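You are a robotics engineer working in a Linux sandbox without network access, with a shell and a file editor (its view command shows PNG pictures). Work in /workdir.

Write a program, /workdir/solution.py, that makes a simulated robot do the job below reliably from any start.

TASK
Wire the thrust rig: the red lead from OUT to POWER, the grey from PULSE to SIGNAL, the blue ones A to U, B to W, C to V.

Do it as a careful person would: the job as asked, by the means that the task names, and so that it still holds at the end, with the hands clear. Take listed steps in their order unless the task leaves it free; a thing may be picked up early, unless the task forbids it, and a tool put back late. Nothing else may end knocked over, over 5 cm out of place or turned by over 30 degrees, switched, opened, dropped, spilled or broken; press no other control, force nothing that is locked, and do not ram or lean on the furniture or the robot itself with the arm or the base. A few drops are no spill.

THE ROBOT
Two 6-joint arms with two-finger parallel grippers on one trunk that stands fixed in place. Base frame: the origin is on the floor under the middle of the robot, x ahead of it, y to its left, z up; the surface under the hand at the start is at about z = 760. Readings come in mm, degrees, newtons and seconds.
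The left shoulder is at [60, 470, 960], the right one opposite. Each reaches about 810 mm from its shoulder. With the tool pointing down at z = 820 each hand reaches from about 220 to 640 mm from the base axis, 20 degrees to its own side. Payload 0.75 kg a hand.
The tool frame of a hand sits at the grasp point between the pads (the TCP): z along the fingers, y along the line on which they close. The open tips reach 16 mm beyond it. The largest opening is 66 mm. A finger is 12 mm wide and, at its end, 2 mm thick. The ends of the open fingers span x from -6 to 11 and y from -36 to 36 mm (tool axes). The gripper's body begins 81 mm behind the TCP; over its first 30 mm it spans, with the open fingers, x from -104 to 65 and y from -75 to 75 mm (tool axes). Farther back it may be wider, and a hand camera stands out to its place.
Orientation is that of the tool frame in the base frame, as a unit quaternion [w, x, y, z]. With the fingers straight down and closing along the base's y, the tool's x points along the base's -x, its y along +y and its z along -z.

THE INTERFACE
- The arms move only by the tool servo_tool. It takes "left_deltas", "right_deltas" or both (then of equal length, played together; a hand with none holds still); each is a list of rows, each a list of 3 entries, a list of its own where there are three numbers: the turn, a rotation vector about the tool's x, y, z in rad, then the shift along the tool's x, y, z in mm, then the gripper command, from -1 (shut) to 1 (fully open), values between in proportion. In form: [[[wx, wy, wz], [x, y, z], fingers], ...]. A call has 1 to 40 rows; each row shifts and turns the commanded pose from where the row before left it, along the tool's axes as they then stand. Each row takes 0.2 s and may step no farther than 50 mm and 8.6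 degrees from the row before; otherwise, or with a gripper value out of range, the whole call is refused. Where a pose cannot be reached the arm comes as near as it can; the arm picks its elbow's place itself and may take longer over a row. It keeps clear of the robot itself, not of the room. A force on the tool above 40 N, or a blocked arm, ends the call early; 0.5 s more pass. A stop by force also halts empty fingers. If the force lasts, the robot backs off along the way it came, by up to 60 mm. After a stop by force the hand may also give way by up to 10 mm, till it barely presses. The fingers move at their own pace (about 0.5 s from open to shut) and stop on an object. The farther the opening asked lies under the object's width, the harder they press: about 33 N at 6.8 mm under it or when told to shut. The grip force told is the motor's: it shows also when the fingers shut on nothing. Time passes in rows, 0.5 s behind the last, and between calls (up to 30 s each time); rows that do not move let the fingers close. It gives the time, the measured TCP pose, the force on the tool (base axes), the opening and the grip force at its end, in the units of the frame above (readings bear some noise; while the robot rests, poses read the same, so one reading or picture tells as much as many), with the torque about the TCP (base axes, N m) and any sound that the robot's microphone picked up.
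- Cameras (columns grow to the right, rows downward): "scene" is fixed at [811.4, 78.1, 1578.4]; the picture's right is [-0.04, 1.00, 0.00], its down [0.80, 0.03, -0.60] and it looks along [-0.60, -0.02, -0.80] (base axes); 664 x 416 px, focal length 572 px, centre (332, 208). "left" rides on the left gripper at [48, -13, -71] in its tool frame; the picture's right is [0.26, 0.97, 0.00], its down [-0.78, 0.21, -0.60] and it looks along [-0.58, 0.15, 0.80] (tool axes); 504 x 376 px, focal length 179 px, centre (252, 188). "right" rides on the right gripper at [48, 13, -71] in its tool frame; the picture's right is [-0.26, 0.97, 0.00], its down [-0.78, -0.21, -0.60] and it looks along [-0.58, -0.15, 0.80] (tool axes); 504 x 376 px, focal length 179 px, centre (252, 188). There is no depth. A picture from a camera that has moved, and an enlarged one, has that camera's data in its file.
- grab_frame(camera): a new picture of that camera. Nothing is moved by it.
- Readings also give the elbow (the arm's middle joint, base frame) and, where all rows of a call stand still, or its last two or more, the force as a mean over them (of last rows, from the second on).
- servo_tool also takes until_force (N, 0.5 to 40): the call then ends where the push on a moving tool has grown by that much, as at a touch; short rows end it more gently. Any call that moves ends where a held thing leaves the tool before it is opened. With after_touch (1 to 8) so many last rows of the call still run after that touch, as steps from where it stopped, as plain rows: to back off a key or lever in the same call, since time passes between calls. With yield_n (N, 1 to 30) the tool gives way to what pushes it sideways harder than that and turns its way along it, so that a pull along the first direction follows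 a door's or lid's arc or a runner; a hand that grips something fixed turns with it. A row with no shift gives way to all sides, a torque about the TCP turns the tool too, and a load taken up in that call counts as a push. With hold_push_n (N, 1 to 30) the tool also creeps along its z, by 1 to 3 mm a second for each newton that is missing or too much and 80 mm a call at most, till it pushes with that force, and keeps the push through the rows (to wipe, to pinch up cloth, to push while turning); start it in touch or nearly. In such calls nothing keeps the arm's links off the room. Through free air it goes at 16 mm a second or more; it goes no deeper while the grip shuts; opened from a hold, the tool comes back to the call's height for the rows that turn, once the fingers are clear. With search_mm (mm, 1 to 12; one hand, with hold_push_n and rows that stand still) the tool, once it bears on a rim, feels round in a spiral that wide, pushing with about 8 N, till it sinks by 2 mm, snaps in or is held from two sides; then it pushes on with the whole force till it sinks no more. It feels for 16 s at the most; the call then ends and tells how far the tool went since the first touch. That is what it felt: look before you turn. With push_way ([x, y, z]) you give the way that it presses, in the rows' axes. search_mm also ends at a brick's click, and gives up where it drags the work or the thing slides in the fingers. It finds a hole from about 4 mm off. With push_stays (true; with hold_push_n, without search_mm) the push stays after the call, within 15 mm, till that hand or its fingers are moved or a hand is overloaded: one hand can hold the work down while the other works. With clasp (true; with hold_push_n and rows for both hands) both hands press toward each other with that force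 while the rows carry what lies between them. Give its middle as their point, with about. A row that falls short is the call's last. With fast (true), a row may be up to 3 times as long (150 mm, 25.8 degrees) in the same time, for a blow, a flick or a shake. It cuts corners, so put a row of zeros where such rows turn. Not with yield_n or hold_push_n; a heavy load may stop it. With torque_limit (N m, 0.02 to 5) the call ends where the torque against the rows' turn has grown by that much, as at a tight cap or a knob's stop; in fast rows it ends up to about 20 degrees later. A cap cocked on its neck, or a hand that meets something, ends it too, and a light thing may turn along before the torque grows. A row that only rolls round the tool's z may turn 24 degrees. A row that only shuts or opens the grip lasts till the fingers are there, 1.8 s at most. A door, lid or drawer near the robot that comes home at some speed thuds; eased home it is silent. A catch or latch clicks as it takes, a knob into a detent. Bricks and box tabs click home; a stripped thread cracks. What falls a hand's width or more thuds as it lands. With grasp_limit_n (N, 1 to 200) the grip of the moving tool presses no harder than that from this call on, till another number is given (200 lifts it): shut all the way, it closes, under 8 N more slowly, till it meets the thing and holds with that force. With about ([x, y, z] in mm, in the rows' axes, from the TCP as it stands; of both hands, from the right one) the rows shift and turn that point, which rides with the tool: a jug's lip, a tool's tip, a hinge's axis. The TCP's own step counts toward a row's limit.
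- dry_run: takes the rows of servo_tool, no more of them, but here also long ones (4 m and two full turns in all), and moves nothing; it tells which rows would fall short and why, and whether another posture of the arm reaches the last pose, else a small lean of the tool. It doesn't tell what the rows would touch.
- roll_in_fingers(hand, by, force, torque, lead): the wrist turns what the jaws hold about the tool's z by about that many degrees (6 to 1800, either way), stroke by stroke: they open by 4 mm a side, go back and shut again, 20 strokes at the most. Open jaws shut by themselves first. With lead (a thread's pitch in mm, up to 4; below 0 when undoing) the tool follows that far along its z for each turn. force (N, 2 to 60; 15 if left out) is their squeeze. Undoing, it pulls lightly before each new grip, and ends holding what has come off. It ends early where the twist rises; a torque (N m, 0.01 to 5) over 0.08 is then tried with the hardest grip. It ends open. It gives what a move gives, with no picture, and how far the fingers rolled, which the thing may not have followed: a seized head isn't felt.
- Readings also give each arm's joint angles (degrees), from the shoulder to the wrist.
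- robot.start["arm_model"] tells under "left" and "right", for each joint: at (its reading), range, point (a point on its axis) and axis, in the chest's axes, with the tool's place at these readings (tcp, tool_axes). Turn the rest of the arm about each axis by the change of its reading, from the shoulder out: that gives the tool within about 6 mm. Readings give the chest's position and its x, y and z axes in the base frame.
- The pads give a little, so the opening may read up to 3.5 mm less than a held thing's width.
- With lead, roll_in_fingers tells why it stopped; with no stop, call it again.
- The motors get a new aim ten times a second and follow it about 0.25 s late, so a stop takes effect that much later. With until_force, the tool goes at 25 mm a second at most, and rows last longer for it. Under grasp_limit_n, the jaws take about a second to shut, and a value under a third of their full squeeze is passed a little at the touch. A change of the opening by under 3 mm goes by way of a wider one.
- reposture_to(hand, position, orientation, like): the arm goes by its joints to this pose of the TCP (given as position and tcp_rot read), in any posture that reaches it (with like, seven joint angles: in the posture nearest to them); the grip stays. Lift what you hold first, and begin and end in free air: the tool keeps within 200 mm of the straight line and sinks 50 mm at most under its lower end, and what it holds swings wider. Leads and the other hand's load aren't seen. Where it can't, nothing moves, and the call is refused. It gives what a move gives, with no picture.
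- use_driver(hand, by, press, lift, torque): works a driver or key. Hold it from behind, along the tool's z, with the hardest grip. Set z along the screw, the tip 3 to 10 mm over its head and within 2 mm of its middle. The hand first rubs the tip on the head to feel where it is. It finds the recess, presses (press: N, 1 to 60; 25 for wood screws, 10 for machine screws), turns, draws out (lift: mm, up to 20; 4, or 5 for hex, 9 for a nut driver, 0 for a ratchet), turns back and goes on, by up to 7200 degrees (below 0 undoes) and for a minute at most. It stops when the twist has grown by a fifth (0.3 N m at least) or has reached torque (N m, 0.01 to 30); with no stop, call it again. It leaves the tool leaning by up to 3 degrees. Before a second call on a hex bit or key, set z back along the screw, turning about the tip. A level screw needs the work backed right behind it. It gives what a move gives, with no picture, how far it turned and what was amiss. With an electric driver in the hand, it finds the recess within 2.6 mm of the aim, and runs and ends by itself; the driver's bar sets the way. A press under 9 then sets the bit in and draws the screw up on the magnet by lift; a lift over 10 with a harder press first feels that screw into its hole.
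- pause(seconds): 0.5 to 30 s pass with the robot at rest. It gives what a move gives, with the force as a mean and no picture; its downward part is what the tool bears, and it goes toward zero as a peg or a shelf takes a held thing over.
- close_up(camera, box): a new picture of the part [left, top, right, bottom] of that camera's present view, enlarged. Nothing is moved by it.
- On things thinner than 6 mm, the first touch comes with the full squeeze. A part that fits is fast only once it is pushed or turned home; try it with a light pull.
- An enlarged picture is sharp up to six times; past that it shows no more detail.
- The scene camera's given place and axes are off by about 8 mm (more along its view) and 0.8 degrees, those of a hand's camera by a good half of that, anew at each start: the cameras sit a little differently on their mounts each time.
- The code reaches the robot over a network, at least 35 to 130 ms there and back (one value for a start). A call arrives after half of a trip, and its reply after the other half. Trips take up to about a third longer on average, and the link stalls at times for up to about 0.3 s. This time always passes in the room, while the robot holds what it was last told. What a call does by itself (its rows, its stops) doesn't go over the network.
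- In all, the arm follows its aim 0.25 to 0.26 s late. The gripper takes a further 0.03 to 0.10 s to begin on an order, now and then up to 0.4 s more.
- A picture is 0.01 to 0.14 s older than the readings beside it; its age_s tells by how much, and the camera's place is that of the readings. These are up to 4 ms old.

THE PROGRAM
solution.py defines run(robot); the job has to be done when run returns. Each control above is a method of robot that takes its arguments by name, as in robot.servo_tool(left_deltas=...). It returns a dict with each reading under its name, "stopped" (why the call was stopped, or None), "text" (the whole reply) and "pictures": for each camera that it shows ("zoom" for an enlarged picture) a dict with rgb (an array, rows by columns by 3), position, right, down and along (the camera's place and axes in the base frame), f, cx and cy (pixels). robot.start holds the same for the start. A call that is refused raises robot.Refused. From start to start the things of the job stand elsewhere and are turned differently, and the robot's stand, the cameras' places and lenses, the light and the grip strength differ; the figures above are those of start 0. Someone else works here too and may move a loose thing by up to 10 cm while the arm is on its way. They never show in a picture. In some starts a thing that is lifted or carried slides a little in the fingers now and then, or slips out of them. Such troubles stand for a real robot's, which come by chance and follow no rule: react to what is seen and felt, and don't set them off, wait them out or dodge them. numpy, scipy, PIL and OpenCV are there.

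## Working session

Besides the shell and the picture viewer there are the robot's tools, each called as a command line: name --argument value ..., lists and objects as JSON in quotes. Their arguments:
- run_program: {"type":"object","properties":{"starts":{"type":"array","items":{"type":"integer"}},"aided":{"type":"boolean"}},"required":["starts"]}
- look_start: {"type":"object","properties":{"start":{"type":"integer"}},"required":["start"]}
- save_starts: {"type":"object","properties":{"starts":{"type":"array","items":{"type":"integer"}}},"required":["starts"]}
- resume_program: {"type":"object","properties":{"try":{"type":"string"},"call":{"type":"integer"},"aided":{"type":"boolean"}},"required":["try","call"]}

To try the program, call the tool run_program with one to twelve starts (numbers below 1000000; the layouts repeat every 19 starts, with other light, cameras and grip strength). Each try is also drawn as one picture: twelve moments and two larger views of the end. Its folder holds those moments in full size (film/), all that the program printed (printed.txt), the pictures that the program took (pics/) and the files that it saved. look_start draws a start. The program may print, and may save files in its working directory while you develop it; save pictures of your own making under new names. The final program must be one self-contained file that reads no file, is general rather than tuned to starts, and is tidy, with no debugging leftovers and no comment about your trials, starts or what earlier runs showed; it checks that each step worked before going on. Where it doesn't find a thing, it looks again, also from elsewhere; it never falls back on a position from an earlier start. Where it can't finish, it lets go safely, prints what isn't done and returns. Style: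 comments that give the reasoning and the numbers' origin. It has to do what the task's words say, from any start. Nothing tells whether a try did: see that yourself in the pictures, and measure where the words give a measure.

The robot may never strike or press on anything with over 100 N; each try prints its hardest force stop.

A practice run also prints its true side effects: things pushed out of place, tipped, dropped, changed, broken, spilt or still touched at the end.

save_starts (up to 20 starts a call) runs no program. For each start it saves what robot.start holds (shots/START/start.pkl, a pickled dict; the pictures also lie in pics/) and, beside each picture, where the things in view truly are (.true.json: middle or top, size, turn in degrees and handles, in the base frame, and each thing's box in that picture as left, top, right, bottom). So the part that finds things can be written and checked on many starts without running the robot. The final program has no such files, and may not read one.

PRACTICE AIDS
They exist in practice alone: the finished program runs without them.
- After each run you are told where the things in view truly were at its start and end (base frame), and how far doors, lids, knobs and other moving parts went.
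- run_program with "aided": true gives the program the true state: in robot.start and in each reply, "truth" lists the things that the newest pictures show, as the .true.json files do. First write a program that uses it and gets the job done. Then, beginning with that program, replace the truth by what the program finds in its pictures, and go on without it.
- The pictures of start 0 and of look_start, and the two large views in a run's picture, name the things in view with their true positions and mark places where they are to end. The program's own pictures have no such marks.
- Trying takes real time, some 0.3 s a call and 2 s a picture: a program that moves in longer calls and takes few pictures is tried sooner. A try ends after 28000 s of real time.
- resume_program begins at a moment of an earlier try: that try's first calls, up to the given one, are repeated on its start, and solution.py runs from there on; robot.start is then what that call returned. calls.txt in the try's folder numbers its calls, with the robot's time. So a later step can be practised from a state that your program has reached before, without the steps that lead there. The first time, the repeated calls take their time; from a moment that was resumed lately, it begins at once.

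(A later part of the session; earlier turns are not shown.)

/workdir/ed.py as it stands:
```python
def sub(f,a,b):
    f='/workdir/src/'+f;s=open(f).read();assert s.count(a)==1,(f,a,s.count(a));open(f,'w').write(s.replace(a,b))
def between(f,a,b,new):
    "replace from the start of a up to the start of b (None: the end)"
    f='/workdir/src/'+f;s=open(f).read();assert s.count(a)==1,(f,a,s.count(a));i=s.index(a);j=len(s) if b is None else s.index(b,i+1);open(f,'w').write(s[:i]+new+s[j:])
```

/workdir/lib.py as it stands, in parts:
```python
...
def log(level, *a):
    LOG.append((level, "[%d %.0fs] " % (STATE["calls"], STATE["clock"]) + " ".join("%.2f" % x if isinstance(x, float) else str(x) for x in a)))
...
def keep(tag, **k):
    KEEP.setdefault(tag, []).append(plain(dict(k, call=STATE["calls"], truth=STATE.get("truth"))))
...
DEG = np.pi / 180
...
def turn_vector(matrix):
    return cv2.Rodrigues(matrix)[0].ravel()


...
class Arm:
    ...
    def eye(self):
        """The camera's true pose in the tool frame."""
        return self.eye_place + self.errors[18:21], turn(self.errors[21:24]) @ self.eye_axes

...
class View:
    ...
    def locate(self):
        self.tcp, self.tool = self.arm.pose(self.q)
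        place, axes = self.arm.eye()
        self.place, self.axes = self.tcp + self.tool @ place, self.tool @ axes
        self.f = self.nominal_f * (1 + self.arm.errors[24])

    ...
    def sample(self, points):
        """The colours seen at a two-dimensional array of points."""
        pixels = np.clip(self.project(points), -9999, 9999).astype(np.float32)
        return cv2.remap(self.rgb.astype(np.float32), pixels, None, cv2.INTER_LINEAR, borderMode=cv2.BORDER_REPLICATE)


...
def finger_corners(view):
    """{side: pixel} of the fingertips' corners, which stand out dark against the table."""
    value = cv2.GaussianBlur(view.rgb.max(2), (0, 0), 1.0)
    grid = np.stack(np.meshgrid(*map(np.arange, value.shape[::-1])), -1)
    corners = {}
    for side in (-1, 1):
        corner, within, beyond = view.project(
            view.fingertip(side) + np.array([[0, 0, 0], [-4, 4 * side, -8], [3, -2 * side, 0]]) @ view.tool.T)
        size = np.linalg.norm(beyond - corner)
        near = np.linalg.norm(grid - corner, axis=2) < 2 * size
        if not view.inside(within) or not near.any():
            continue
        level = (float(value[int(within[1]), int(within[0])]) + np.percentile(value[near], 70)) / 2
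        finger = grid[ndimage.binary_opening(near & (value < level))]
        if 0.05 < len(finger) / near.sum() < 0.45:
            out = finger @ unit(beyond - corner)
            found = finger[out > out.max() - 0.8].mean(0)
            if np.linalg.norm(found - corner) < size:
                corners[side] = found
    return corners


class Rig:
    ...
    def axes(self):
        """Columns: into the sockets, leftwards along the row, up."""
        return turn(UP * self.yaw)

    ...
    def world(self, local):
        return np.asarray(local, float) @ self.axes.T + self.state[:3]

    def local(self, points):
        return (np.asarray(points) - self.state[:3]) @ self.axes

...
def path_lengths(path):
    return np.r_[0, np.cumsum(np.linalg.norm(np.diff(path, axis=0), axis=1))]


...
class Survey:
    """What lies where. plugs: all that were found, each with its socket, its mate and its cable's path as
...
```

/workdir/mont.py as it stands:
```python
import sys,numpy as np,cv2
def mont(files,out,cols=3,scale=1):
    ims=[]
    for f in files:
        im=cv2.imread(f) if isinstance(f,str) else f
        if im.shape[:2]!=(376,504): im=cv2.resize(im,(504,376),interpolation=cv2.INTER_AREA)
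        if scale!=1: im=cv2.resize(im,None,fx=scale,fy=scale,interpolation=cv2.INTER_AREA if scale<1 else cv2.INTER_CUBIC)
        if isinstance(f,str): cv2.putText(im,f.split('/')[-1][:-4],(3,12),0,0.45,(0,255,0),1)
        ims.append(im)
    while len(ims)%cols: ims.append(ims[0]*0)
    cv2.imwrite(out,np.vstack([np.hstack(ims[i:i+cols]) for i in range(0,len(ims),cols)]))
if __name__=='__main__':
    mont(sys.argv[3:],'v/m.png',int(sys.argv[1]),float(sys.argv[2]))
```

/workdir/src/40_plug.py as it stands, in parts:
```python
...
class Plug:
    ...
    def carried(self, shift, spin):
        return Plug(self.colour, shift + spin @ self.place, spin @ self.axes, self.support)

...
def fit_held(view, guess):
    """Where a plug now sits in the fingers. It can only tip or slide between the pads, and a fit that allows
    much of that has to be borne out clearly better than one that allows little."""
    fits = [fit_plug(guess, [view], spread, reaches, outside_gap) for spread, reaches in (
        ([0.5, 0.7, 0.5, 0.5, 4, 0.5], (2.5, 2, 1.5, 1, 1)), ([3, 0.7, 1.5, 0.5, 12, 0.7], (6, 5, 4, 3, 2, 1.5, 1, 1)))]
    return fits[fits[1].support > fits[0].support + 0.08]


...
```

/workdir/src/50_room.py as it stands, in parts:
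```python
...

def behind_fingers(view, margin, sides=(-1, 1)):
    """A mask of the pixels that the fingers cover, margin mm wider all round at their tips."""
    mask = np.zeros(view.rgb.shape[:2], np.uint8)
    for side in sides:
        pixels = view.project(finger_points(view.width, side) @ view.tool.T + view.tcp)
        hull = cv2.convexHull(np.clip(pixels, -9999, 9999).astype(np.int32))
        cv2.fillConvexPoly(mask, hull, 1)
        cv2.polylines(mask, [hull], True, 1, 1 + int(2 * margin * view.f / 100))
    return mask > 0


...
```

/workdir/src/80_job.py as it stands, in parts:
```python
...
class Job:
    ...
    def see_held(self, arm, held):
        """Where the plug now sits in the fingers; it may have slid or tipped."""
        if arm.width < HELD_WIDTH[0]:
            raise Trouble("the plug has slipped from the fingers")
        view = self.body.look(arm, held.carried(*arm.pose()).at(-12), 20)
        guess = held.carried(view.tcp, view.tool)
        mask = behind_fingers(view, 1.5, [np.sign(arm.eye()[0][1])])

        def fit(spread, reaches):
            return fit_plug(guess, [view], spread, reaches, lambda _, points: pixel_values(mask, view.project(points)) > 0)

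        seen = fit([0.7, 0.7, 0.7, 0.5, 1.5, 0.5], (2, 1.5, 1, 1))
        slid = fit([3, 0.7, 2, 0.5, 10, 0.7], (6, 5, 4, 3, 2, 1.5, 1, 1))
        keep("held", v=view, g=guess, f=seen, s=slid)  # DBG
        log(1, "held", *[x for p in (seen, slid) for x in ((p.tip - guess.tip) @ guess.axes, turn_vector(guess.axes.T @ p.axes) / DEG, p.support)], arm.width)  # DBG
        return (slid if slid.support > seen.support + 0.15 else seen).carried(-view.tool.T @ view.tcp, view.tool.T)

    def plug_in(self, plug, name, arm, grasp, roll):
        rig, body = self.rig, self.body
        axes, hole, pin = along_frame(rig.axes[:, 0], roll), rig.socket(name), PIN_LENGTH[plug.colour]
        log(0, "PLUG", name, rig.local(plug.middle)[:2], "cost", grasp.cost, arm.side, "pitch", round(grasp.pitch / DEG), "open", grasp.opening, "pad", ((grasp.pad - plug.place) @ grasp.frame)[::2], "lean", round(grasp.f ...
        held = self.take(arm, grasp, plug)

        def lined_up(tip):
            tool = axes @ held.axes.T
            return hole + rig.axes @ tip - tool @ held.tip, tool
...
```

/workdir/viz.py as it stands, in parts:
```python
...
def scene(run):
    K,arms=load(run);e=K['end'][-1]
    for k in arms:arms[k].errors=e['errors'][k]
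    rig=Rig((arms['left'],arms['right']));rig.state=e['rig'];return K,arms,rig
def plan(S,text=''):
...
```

View /workdir/v/m.png

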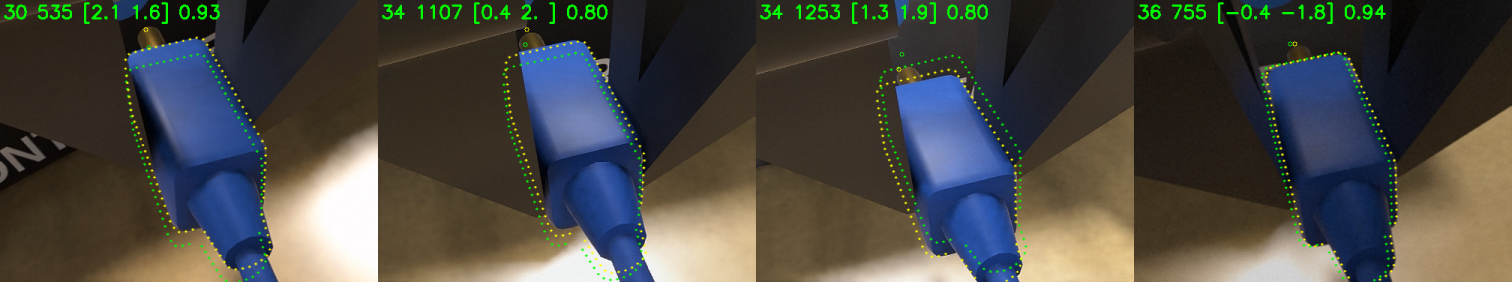

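```bash
cd /workdir && cat > /tmp/e.py <<'EOF'
import sys;sys.path.insert(0,'/workdir')
from ed import *
sub('40_plug.py','''    return fits[fits[1].support > fits[0].support + 0.08]
''','''    plug = fits[fits[1].support > fits[0].support + 0.08]
    # Seen from one side only, the outline comes out 0.3 mm too near and 0.4 mm too high, as seated plugs show.
    return plug.carried(plug.axes @ [0, 0.3 * view.arm.sign, -0.4], np.eye(3))
''')
between('80_job.py','''        mask = behind_fingers(view, 1.5, [np.sign''','''    def plug_in''','''        seen = fit_held(view, guess)
        keep("held", v=view, g=guess, f=seen)  # DBG
        log(1, "held", (seen.tip - guess.tip) @ guess.axes, turn_vector(guess.axes.T @ seen.axes) / DEG, seen.support, arm.width)  # DBG
        return seen.carried(-view.tool.T @ view.tcp, view.tool.T)

''')
sub('50_room.py','def behind_fingers(view, margin, sides=(-1, 1)):','def behind_fingers(view, margin):')
sub('50_room.py','    for side in sides:','    for side in (-1, 1):')
EOF
python3 /tmp/e.py; python3 build.py dbg
cat > sv.py <<'EOF'
"""sv.py [raw] [y=a,b] run call... : plan pictures of the surveys that precede these calls"""
import sys
from viz import *
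from multiprocessing import Pool
A=sys.argv[1:];raw=A[0]=='raw';A=A[raw:];Y=(500,-490)
if A[0].startswith('y='):Y=eval(A[0][2:]);A=A[1:]
jobs=[]
for a in A:
    if 'start' in a:jobs.append((a,[]))
    else:jobs[-1][1].append(int(a))
def one(j):
    run,calls=j;K,arms,rig=scene('runs/'+run);ims=[]
    for a in calls:
        s=[s for s in K['survey'] if s['call']<=a][-1]
        for v in s['views']:v.locate()
        if raw:ims+=[v.rgb[::-1,::-1,::-1] for v in s['views']];continue
        S=Survey(rig,s['views'],s['filled']);im=np.ascontiguousarray(plan(S)[:,500-Y[0]:500-Y[1]]);cv2.putText(im,run.split('start')[1]+' %d'%s['call'],(4,20),0,.6,(0,255,0),2);ims.append(im)
        if os.environ.get('V'):print(a,'m%.0f'%S.margin,' '.join('%s%s(%d,%d)%.2f/L%d/%d'%(p.colour[0],p.socket or '',*rig.local(p.middle)[:2],p.support,path_lengths(p.cable)[-1],p.bends) for p in S.plugs),'REJ',*['%s(%d,%d,%d)%.2f'%(p.colour[0],*rig.local(p.middle)+[0,0,35],p.support) for p in S.rejected])
    return ims
with Pool(2) as p:ims=sum(p.map(one,jobs,1),[])
n=1 if len(ims)<4 and Y[0]-Y[1]>900 else min(len(ims),2000//ims[0].shape[1],int(os.environ.get('C',9)))
while len(ims)%n:ims.append(ims[0]*0)
cv2.imwrite('v/m.png',np.vstack([np.hstack(ims[k:k+n]) for k in range(0,len(ims),n)]))
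EOF
python3 sv.py y=10,-490 017_start27 593 662 731 806 017_start31 633 701 770 826 017_start35 542 611 679 735 017_start36 521 590 658 714
```

```text
(no output)
```

View /workdir/v/m.png

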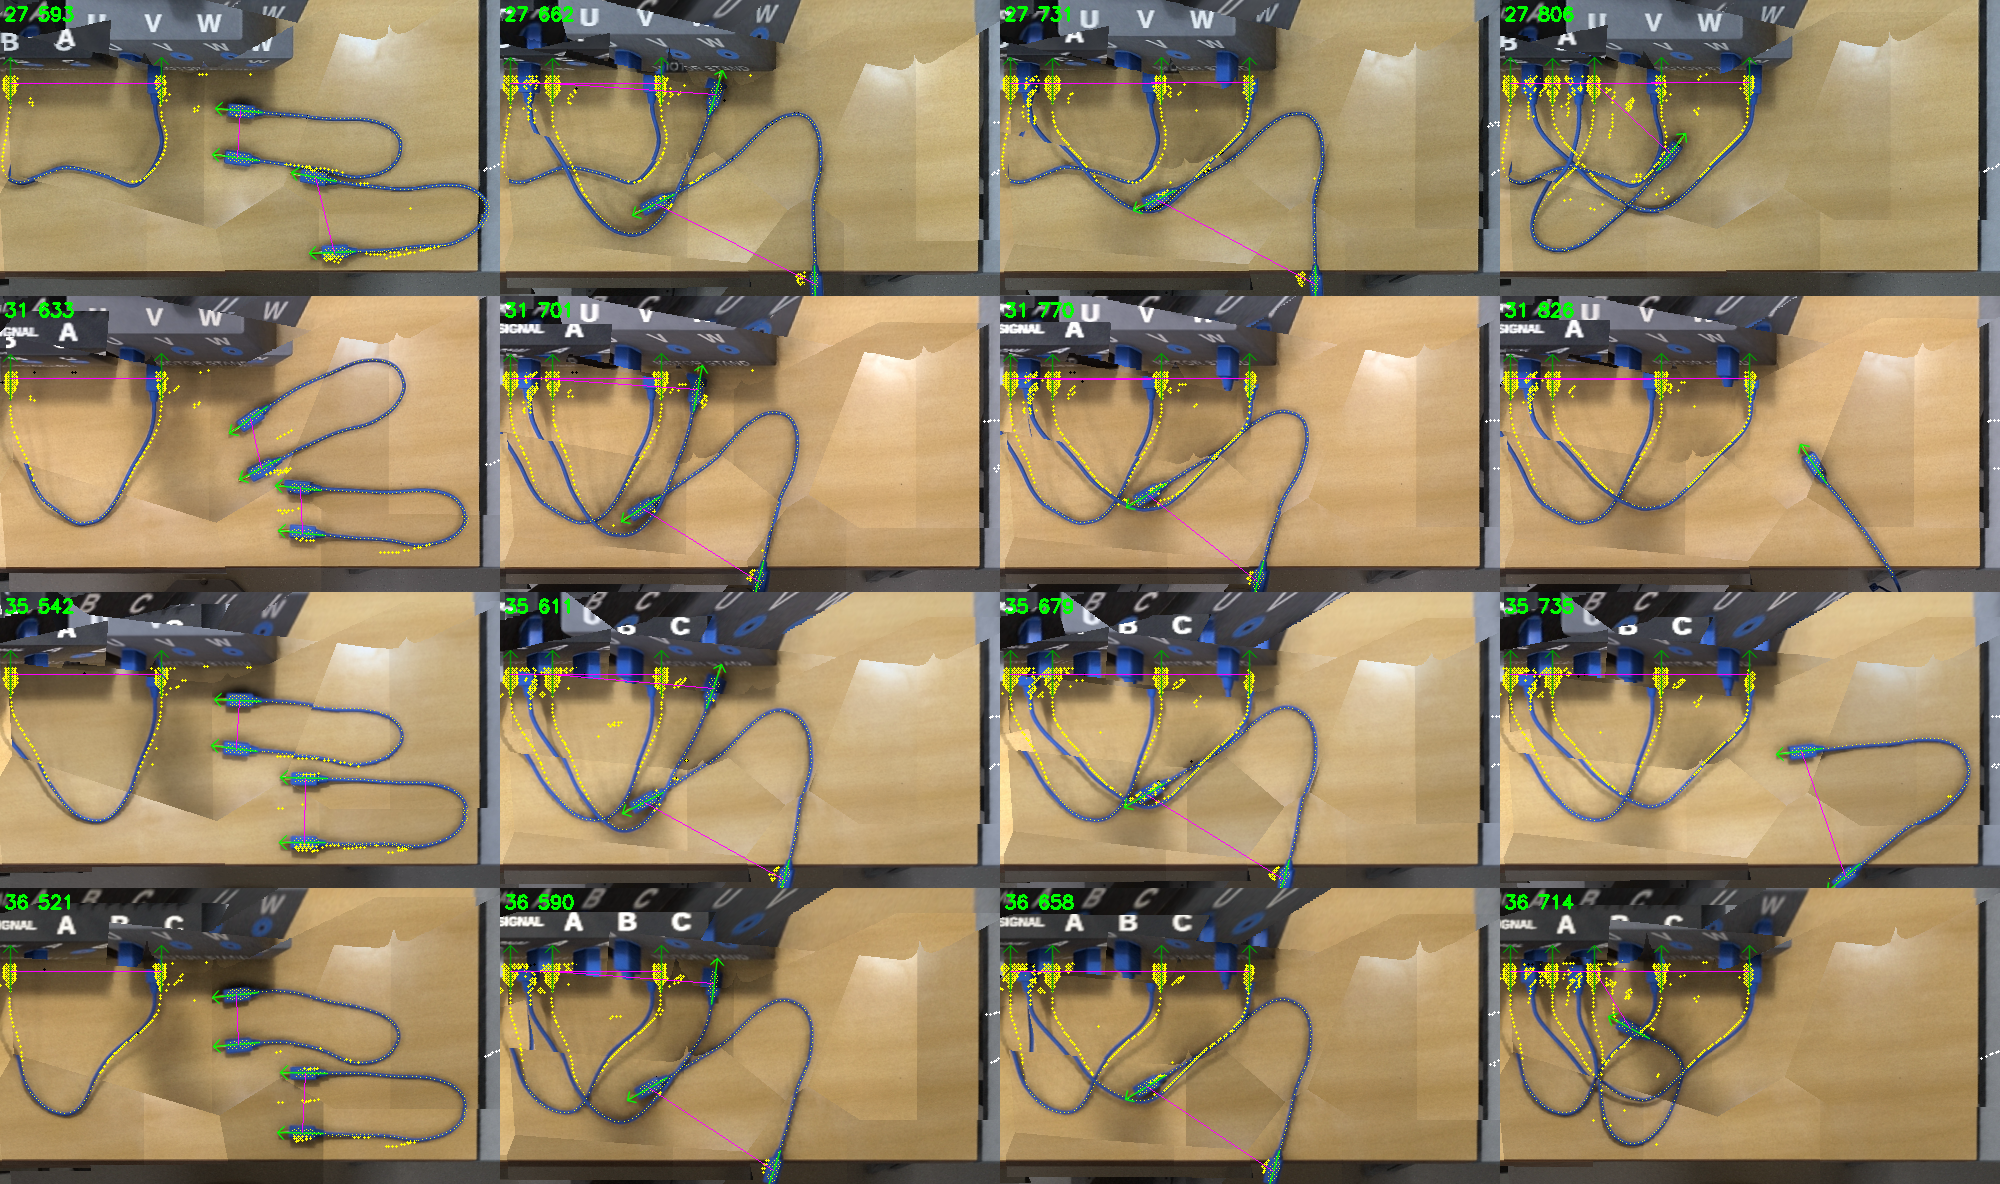

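```bash
cd /workdir; cat > /tmp/g.py <<'EOF'
import sys;sys.path.insert(0,'/workdir')
from viz import *
ims=[]
for s,c in((35,542),(29,523),(34,562)):
    K,arms,rig=scene('runs/017_start%d'%s);S=[x for x in K['survey'] if x['call']<=c][-1]
    x,y=np.meshgrid(np.arange(200,-300,-1.),np.arange(-100,-700,-1.),indexing='ij');G=rig.world(np.stack([x,y,x*0-35],-1))
    v=S['views'][3];v.locate();im=np.ascontiguousarray(v.sample(G)[...,::-1].astype(np.uint8))
    for yy in(-300,-400,-500,-600):cv2.line(im,(-100-yy,0),(-100-yy,500),(0,255,0),1)
    for xx in(100,0,-100,-200):cv2.line(im,(0,200-xx),(600,200-xx),(0,255,0),1)
    ims.append(im)
cv2.imwrite('v/m.png',np.hstack(ims))
EOF
python3 /tmp/g.py
```

```text
(no output)
```

View /workdir/v/m.png

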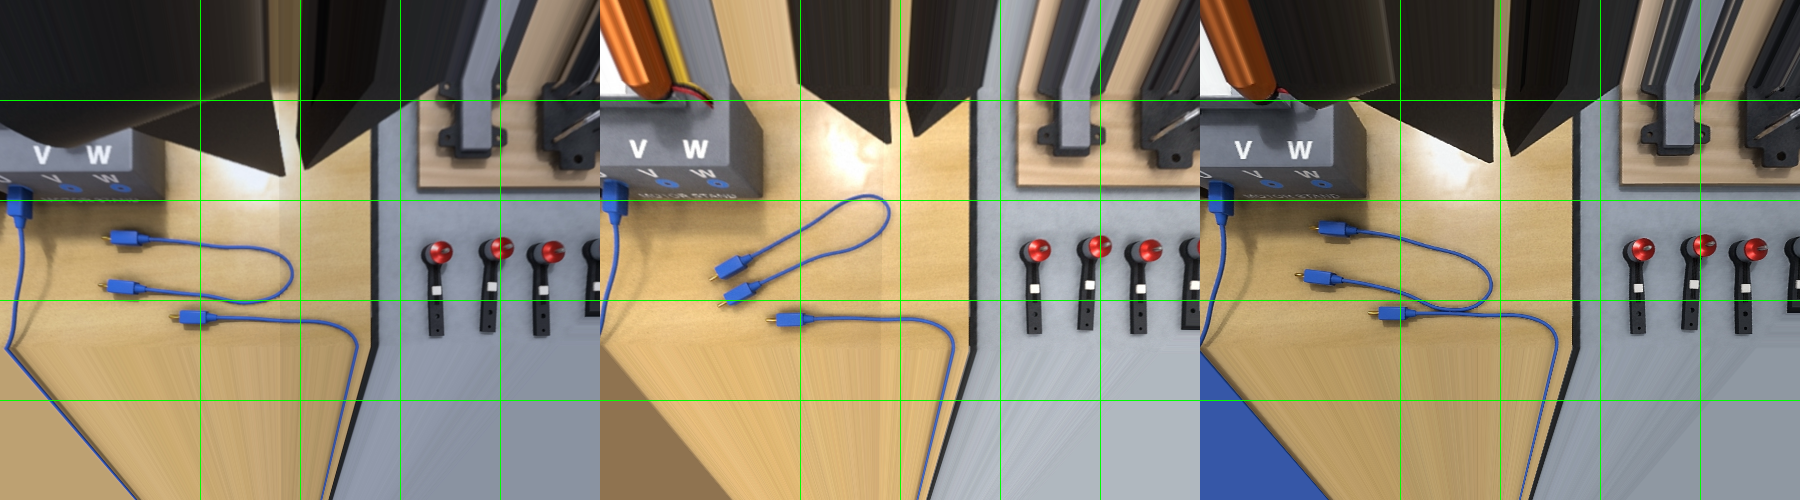

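View /workdir/runs/017_start29/film.png

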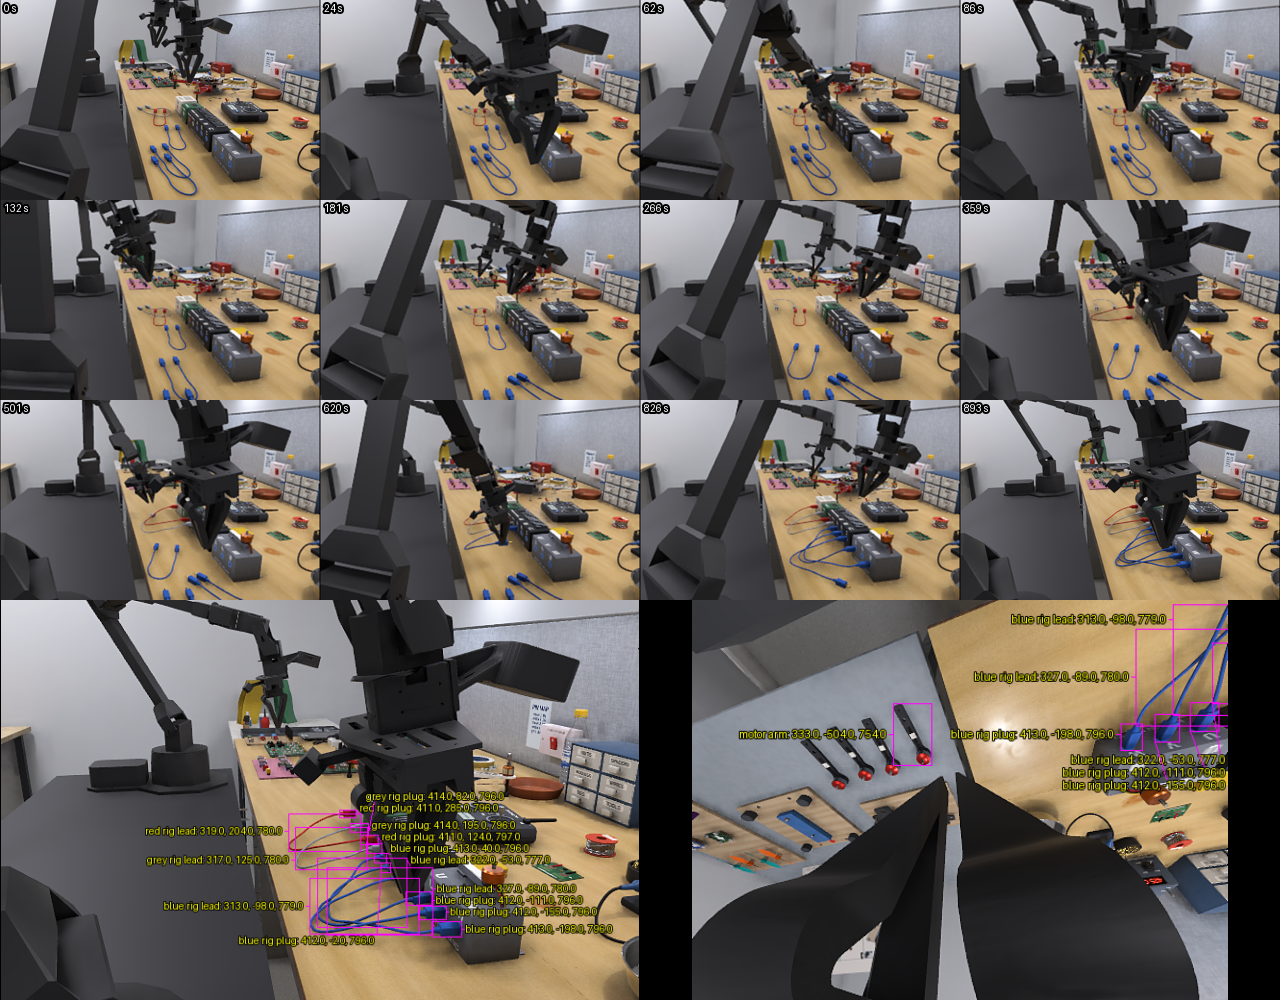

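```bash
cd /workdir && ls && wc -l src/*.py
```

```text
bak
build.py
cl.py
ed.py
ev.py
exp
fm.py
hf.py
ins.py
lg.py
lg.sh
lib.py
mkres.py
mont.py
nf.py
nv.py
old
pics
pl.py
runs
sc.py
shots
solution.py
src
start0
sv.py
v
viz.py
    36 src/05_dbg.py
    63 src/10_head.py
   301 src/20_arm.py
   203 src/30_rig.py
   208 src/40_plug.py
    78 src/50_room.py
   281 src/60_survey.py
   223 src/70_plan.py
   198 src/75_order.py
   451 src/80_job.py
  2042 total
```

```bash
cd /workdir && cat src/10_head.py src/20_arm.py
```

```text
"""Wire the thrust rig with two soft, poorly calibrated arms.

Units are mm, N and radians unless a name or comment says degrees.
"""
import collections
import contextlib
import functools
import itertools

import cv2
import numpy as np
from scipy import ndimage, sparse
from scipy.sparse import csgraph
from scipy.spatial import cKDTree
from scipy.spatial.transform import Rotation

DEG = np.pi / 180
UP = np.array([0.0, 0.0, 1.0])
TABLE_Z = 760.0

# The rig, measured in rectified pictures: four boxes screwed down in one row, their fronts in one
# plane. Each socket: its colour and its place along the row, leftwards from A.
SOCKETS = {
    "OUT": ("red", 245.0), "PULSE": ("grey", 155.0), "POWER": ("red", 84.0), "SIGNAL": ("grey", 42.0),
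    "A": ("blue", 0.0), "B": ("blue", -42.0), "C": ("blue", -84.0),
    "U": ("blue", -151.0), "V": ("blue", -195.0), "W": ("blue", -239.0),
}
LEADS = (("OUT", "POWER"), ("PULSE", "SIGNAL"), ("A", "U"), ("B", "W"), ("C", "V"))  # left socket first
SOCKET_HEIGHT = 35.0
RING_RADIUS = 8.2
HOLE_RADIUS = 3.3


class Trouble(Exception):
    """A step did not work; the message says what was seen."""


def unit(v):
    v = np.asarray(v, float)
    return v / np.maximum(np.linalg.norm(v, axis=-1, keepdims=True), 1e-12)


def turn(vector):
    """The matrix of a rotation vector."""
    return cv2.Rodrigues(np.asarray(vector, float))[0]


def turn_vector(matrix):
    return cv2.Rodrigues(matrix)[0].ravel()


def cross(a, b):
    """np.cross without its overhead, which would dominate the kinematics."""
    return a[..., [1, 2, 0]] * b[..., [2, 0, 1]] - a[..., [2, 0, 1]] * b[..., [1, 2, 0]]


def wrap(angle):
    return (angle + np.pi) % (2 * np.pi) - np.pi


def hand_axes(yaw, pitch, roll=0.0):
    """Tool axes of a hand whose camera looks towards yaw, its fingers pitched that way from straight down."""
    return turn(UP * yaw) @ turn([roll, 0, 0]) @ turn([0, -pitch, 0]) @ np.diag([-1.0, 1.0, -1.0])
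# ---------------------------------------------------------------------------------------------------
# Arms
# ---------------------------------------------------------------------------------------------------

JOINTS = [0, 1, 3, 4, 5, 6]  # the third of the seven readings is a dummy
LEVER = np.array([480.0, 500.0, 480.0, 170.0, 200.0, 60.0])  # mm that a held pin moves per radian
FINGER_CORNER = np.array([9.4, 0.0, 16.0])  # of a shut finger's tip, on the camera's side (tool frame)

# What is unknown of an arm, as standard deviations: six joint offsets, six sags (per N m of weight),
# six backlashes (taken up by the weight), the camera's shift and turn on its mount, its focal length.
ARM_SPREAD = np.r_[np.array([0.6, 0.6, 0.6, 2.5, 2.5, 2.5]) * DEG,
                   np.array([1e-3, 0.05, 0.05, 0.3, 0.3, 0.3]) * DEG,
                   np.array([1e-3, 1e-3, 1e-3, 0.1, 0.1, 0.15]) * DEG,
                   [5.0] * 3, [0.4 * DEG] * 3, 0.001]
STIFFNESS = np.array([150e3, 270e3, 380e3, 63e3, 165e3, 60e3])  # N mm per radian, from force against deflection


class Friction:
    """How far each joint's aim has to lead it before it moves, learnt from every move by a Kalman filter.
    The state: by what shift and turn the robot's aim differs from the one reckoned here (it takes only
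    steps and never tells their sum), then each joint's extra lead going backwards and going forwards."""

    def __init__(self, arm):
        self.arm = arm
        self.state = np.zeros(18)
        self.doubt = np.eye(18) * (0.2 * DEG) ** 2
        self.lose_aim()

    def lose_aim(self):
        self.state[:6] = self.doubt[:6] = self.doubt[:, :6] = 0
        self.doubt[:6, :6] = np.diag([6.0] * 3 + [0.8 * DEG] * 3) ** 2

    def model(self, q, way):
        """The usual lead of joints going this way (-1, 0 or 1 each), and what the state adds to it."""
        forwards = (1 + way) / 2
        lifting = 0.3 + 0.17 * self.arm.error_terms(q)[1, 1]  # the shoulder's friction grows with its load
        usual = forwards * [0.15, 0.65, 0.4, 0.15, 0.25, 0.2] - (1 - forwards) * [0.15, lifting, 0.45, 0.15, 0.25, 0.2]
        shifted = np.linalg.inv(self.arm.jacobian(q, np.array([350.0, self.arm.sign * 150, 850])))
        return usual * DEG, np.hstack([shifted, np.diag(1 - forwards), np.diag(forwards)])

    def lead(self, q, way):
        usual, design = self.model(q, way)
        return usual + design @ self.state

    def learn(self, way, distance, noise):
        """After a move of so many mm through free air. A joint that stood still tells little."""
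        usual, design = self.model(self.arm.q, way)
        self.doubt[6:, 6:] += np.kron([[1, 0.3], [0.3, 1]], np.eye(6)) * (0.13 * DEG) ** 2 * (distance + 15) / 200
        spread = design @ self.doubt @ design.T + np.diag(np.where(way, noise, 0.25 * DEG) ** 2)
        gain = self.doubt @ design.T @ np.linalg.inv(spread)
        self.state += gain @ (self.arm.aim - self.arm.q - usual - design @ self.state)
        self.doubt -= gain @ design @ self.doubt


class Arm:
    """One arm: its kinematics as read, its calibration and the pose that it was last told to take."""

    def __init__(self, start, side):
        self.side = side
        self.sign = 1 if side == "left" else -1
        model = start["arm_model"][side]
        chest = np.array(start["chest position"], float)
        self.zero = np.radians(model["at"])[JOINTS]
        self.limits = np.radians(model["range"])[JOINTS]
        self.points = np.array(model["point"])[JOINTS] + chest
        self.axes = unit(np.array(model["axis"])[JOINTS])
        self.tcp = np.array(model["tcp"]) + chest
        self.tool = Rotation.from_matrix(np.array(model["tool_axes"]).T).as_matrix()
        place, axes = picture_pose(start["pictures"][side])
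        self.eye_place = self.tool.T @ (place - self.tcp)
        self.eye_axes = self.tool.T @ axes
        self.errors = np.zeros(len(ARM_SPREAD))
        self.friction = Friction(self)
        self.q = self.zero.copy()
        self.aim = self.zero.copy()
        self.read(start)
        self.opening = self.width

    def chain(self, q):
        """TCP, tool axes, and a point and the direction of each joint's axis."""
        axes, shift = np.eye(3), np.zeros(3)
        points, directions = np.empty((6, 3)), np.empty((6, 3))
        for j in range(6):
            points[j], directions[j] = axes @ self.points[j] + shift, axes @ self.axes[j]
            axes = axes @ turn(self.axes[j] * (q[j] - self.zero[j]))
            shift = points[j] - axes @ self.points[j]
        return axes @ self.tcp + shift, axes @ self.tool, points, directions

    def jacobian(self, q, point=None):
        tcp, _, points, directions = self.chain(q)
        return np.vstack([cross(directions, (tcp if point is None else point) - points).T, directions.T])

    def error_terms(self, q):
        """What offset, sag and backlash are multiplied by. The masses are rough; the fit scales them."""
        tcp, axes, points, directions = self.chain(q)
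        masses = ((1, 0.8, (points[1] + points[2]) / 2), (2, 0.7, (points[2] + points[4]) / 2),
                  (5, 1.0, tcp + axes @ [-10, 0, -120]))
        weight = sum(-0.0098 * mass * cross(directions, centre - points)[:, 2] * (np.arange(6) <= link)
                     for link, mass, centre in masses)
        return np.array([np.ones(6), weight, np.tanh(weight / [1, 1, 1, 0.1, 0.1, 0.02])])

    def true_joints(self, q):
        return q + (self.errors[:18].reshape(3, 6) * self.error_terms(q)).sum(0)

    def pose(self, q=None):
        """Where the tool truly is at these readings."""
        return self.chain(self.true_joints(self.q if q is None else q))[:2]

    def eye(self):
        """The camera's true pose in the tool frame."""
        return self.eye_place + self.errors[18:21], turn(self.errors[21:24]) @ self.eye_axes

    def unbent(self, place, axes, seed):
        """Joint angles of the ideal arm for a pose, in the seed's posture, and how far off they leave it."""
        q = seed.copy()
        for _ in range(40):
            tcp, now, points, directions = self.chain(q)
            miss = np.r_[place - tcp, 200 * turn_vector(axes @ now.T)]
            if np.abs(miss).max() < 0.01:
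                break
            jac = np.vstack([cross(directions, tcp - points).T, 200 * directions.T])
            step = np.linalg.solve(jac.T @ jac + 4 * np.eye(6), jac.T @ miss)
            q += step * min(1.0, 0.5 / np.abs(step).max())
        return q, np.abs(miss).max()

    def solve(self, place, axes):
        """Readings at which the tool truly has this pose, or None. The elbow stays up and the wrist bent
        down, and both stay away from straight, where the robot's own solver would lose the path."""
        place = np.asarray(place, float)
        out = place - 200 * axes[:, 2] - self.points[1]
        bearing = np.arctan2(out[1], out[0])
        yaw = np.arctan2(-axes[0, 1], axes[1, 1])
        seed = np.array([-self.sign * bearing, 0.3, 1.7, 0.0, 1.1, self.sign * wrap(yaw - bearing)])
        true, miss = self.unbent(place, axes, seed)
        true[5] = wrap(true[5])
        q = 2 * true - self.true_joints(true)
        q += true - self.true_joints(q)
        inside = np.all(q > self.limits[:, 0] + 4 * DEG) and np.all(q < self.limits[:, 1] - 4 * DEG)
        return q if miss < 0.05 and inside and q[2] > 32 * DEG and q[4] > 14 * DEG and abs(q[3]) < 110 * DEG else None

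    def read(self, reply):
        """Take a reply's readings. Angles come rounded to 0.1 degrees, which is 1 mm at the hand, so they
        are refined with the TCP's place, which comes to 0.1 mm."""
        q = np.radians(reply[self.side + "_joint angles"])[JOINTS]
        jac = self.jacobian(q)[:3]
        miss = np.array(reply[self.side + "_position"]) - self.chain(q)[0]
        self.q = q + jac.T @ np.linalg.solve(jac @ jac.T + 100.0 ** 2 * np.eye(3), miss)
        self.width = reply[self.side + "_width"]
        self.force = np.array(reply.get(self.side + "_mean force", reply[self.side + "_force"]), float)

    def steps(self, q_from, q_to, step):
        """Aims from one to the other, at most step mm and 7 degrees apart."""
        change = q_to - q_from
        speeds = np.array([self.jacobian(q_from + part * change) @ change for part in (0, 0.5, 1)])
        rows = max(np.linalg.norm(speeds[:, :3], axis=1).max() / step,
                   np.linalg.norm(speeds[:, 3:], axis=1).max() / (7 * DEG))
        return list(np.linspace(q_from, q_to, int(rows) + 2)[1:])

    def row(self, q_from, q_to):
        place, axes = self.chain(q_from)[:2]
        next_place, next_axes = self.chain(q_to)[:2]
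        return [turn_vector(axes.T @ next_axes).tolist(), (axes.T @ (next_place - place)).tolist(),
                float(np.clip(self.opening / 33.0 - 1, -1, 1))]


def picture_pose(picture):
    axes = np.column_stack([picture["right"], picture["down"], picture["along"]])
    return np.array(picture["position"], float), Rotation.from_matrix(axes).as_matrix()


class View:
    """A hand camera's picture with the camera's calibrated pose."""

    def __init__(self, arm, picture):
        self.arm = arm
        self.rgb = np.ascontiguousarray(picture["rgb"], np.uint8)
        self.nominal_f = picture["f"]
        self.centre = np.array([picture["cx"], picture["cy"]]) - 0.5  # pixel centres at whole numbers
        self.width = arm.width
        place, axes = picture_pose(picture)
        tool = axes @ arm.eye_axes.T
        self.q = arm.unbent(place - tool @ arm.eye_place, tool, arm.q)[0]
        self.locate()

    def locate(self):
        self.tcp, self.tool = self.arm.pose(self.q)
        place, axes = self.arm.eye()
        self.place, self.axes = self.tcp + self.tool @ place, self.tool @ axes
        self.f = self.nominal_f * (1 + self.arm.errors[24])

    def fingertip(self, side):
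        return self.tcp + self.tool @ (FINGER_CORNER + [0, side * self.width / 2, 0])

    def project(self, points):
        local = (np.asarray(points) - self.place) @ self.axes
        return local[..., :2] / np.maximum(local[..., 2:], 1e-3) * self.f + self.centre

    def rays(self, pixels):
        flat = (np.asarray(pixels, float) - self.centre) / self.f
        return unit(np.concatenate([flat, np.ones_like(flat[..., :1])], -1) @ self.axes.T)

    def inside(self, pixels, margin=0):
        return np.all((pixels >= margin) & (pixels <= np.array(self.rgb.shape[1::-1]) - 1 - margin), -1)

    def sample(self, points):
        """The colours seen at a two-dimensional array of points."""
        pixels = np.clip(self.project(points), -9999, 9999).astype(np.float32)
        return cv2.remap(self.rgb.astype(np.float32), pixels, None, cv2.INTER_LINEAR, borderMode=cv2.BORDER_REPLICATE)


class Body:
    """Both arms: moves given as joint angles, and pictures."""

    def __init__(self, robot):
        self.robot = robot
        self.left, self.right = self.arms = Arm(robot.start, "left"), Arm(robot.start, "right")
        self.lens = {arm: robot.start["pictures"][arm.side] for arm in self.arms}
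        self.heard = ""

    def other(self, arm):
        return self.right if arm is self.left else self.left

    def play(self, paths):
        """Run equally long lists of joint aims, a row each. Raises Trouble if a call ends early."""
        length = len(next(iter(paths.values())))
        for first in range(0, length, 40):
            rows = {}
            for arm, path in paths.items():
                aims = [arm.aim] + list(path[first:first + 40])
                rows[arm.side + "_deltas"] = [arm.row(a, b) for a, b in zip(aims, aims[1:])]
                arm.aim = np.array(aims[-1])
            short = self.servo(rows)
            if short:
                # The aim is now unknown, but an arm that has come to rest is within its friction of it.
                self.servo({arm.side + "_deltas": [arm.row(arm.q, arm.q)] * 2 for arm in paths})
                for arm in paths:
                    arm.aim = arm.q.copy()
                    arm.friction.lose_aim()
                raise Trouble("a move ended early: " + short)

    def servo(self, rows):
        """One call; returns why it fell short, if it did."""
        reply = self.robot.servo_tool(**rows)
        for arm in self.arms:
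            arm.read(reply)
        self.heard += str(reply.get("heard", ""))
        short = reply["stopped"] or next((key for key in reply if "out of reach" in key), None)
        log_reply(reply, short)  # DBG
        return short

    def move(self, goals, step=35.0, rest=1, free=True, torques=0.0):
        """Go straight in joint space through each arm's list of goals, at most step mm a row. Each joint is
        aimed past its goal so that friction leaves it on it, and farther if it is to press with a torque.
        free: the hand touches nothing at the end."""
        paths, ways, starts = {}, {}, {arm: arm.q.copy() for arm in goals}
        for arm, stations in goals.items():
            path, last = [arm.aim], arm.q
            for goal in np.atleast_2d(stations):
                ways[arm] = np.sign(goal - last) * (np.abs(goal - last) * LEVER > 0.15)
                if len(path) == 1:  # take up the slack first, so that all joints set off together
                    path += arm.steps(arm.aim, last + arm.friction.lead(last, ways[arm]), 35.0)
                path += arm.steps(path[-1], goal + arm.friction.lead(goal, ways[arm]) + torques / STIFFNESS, step)
                last = goal
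            paths[arm] = path[1:]
        length = max(map(len, paths.values())) + rest
        self.play({arm: path + path[-1:] * (length - len(path)) for arm, path in paths.items()})
        for arm in goals if free else ():
            distance = np.abs((arm.q - starts[arm]) * LEVER).max()
            arm.friction.learn(ways[arm], distance, (0.04 + 0.003 * min(step, distance)) * DEG)
            log(2, "moved", round(distance), (arm.jacobian(arm.q) @ (arm.q - np.atleast_2d(goals[arm])[-1]))[:3], (arm.q - np.atleast_2d(goals[arm])[-1]) / DEG, ways[arm].astype(int))  # DBG

    def grip(self, arm, opening):
        """Work the fingers with the joints eased off, so that the hand neither creeps nor springs."""
        eased = arm.q + arm.friction.lead(arm.q, np.zeros(6))
        self.play({arm: arm.steps(arm.aim, eased, 35.0)})
        arm.opening = opening
        self.play({arm: [eased] * 3})

    def look(self, arm, points=None, margin=0.0):
        """A picture; given points, enlarged to show just them and margin mm around."""
        if points is None:
            return View(arm, self.robot.grab_frame(camera=arm.side)["pictures"][arm.side])
        lens = self.lens[arm]
        size = np.array(lens["rgb"].shape[1::-1], float)
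        (tcp, tool), (place, axes) = arm.pose(), arm.eye()
        local = (np.atleast_2d(points) - tcp - tool @ place) @ tool @ axes
        depth = np.maximum(local[:, 2:], 10.0)
        pixels = local[:, :2] / depth * lens["f"] + [lens["cx"], lens["cy"]]
        pad = margin * lens["f"] * np.linalg.norm(local, axis=1, keepdims=True) / depth ** 2
        low, high = np.clip((pixels - pad).min(0), 0, size), np.clip((pixels + pad).max(0), 0, size)
        half = size / 2 * np.clip(((high - low) / size).max(), 1 / 6, 1)  # sharp up to six times
        middle = np.clip((low + high) / 2, half, size - half)
        box = np.round(np.r_[middle - half, middle + half]).astype(int).tolist()
        return View(arm, self.robot.close_up(camera=arm.side, box=box)["pictures"]["zoom"])

    def look_ahead(self, arm):
        """The upper half of the view, which the fingers leave free, enlarged twice in two pictures."""
        height, width = (side // 2 for side in self.lens[arm]["rgb"].shape[:2])
        parts = [self.robot.close_up(camera=arm.side, box=[left, 0, left + width, height])["pictures"]["zoom"]
                 for left in (0, width)]
        return View(arm, dict(parts[0], rgb=np.hstack([part["rgb"] for part in parts])))
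```

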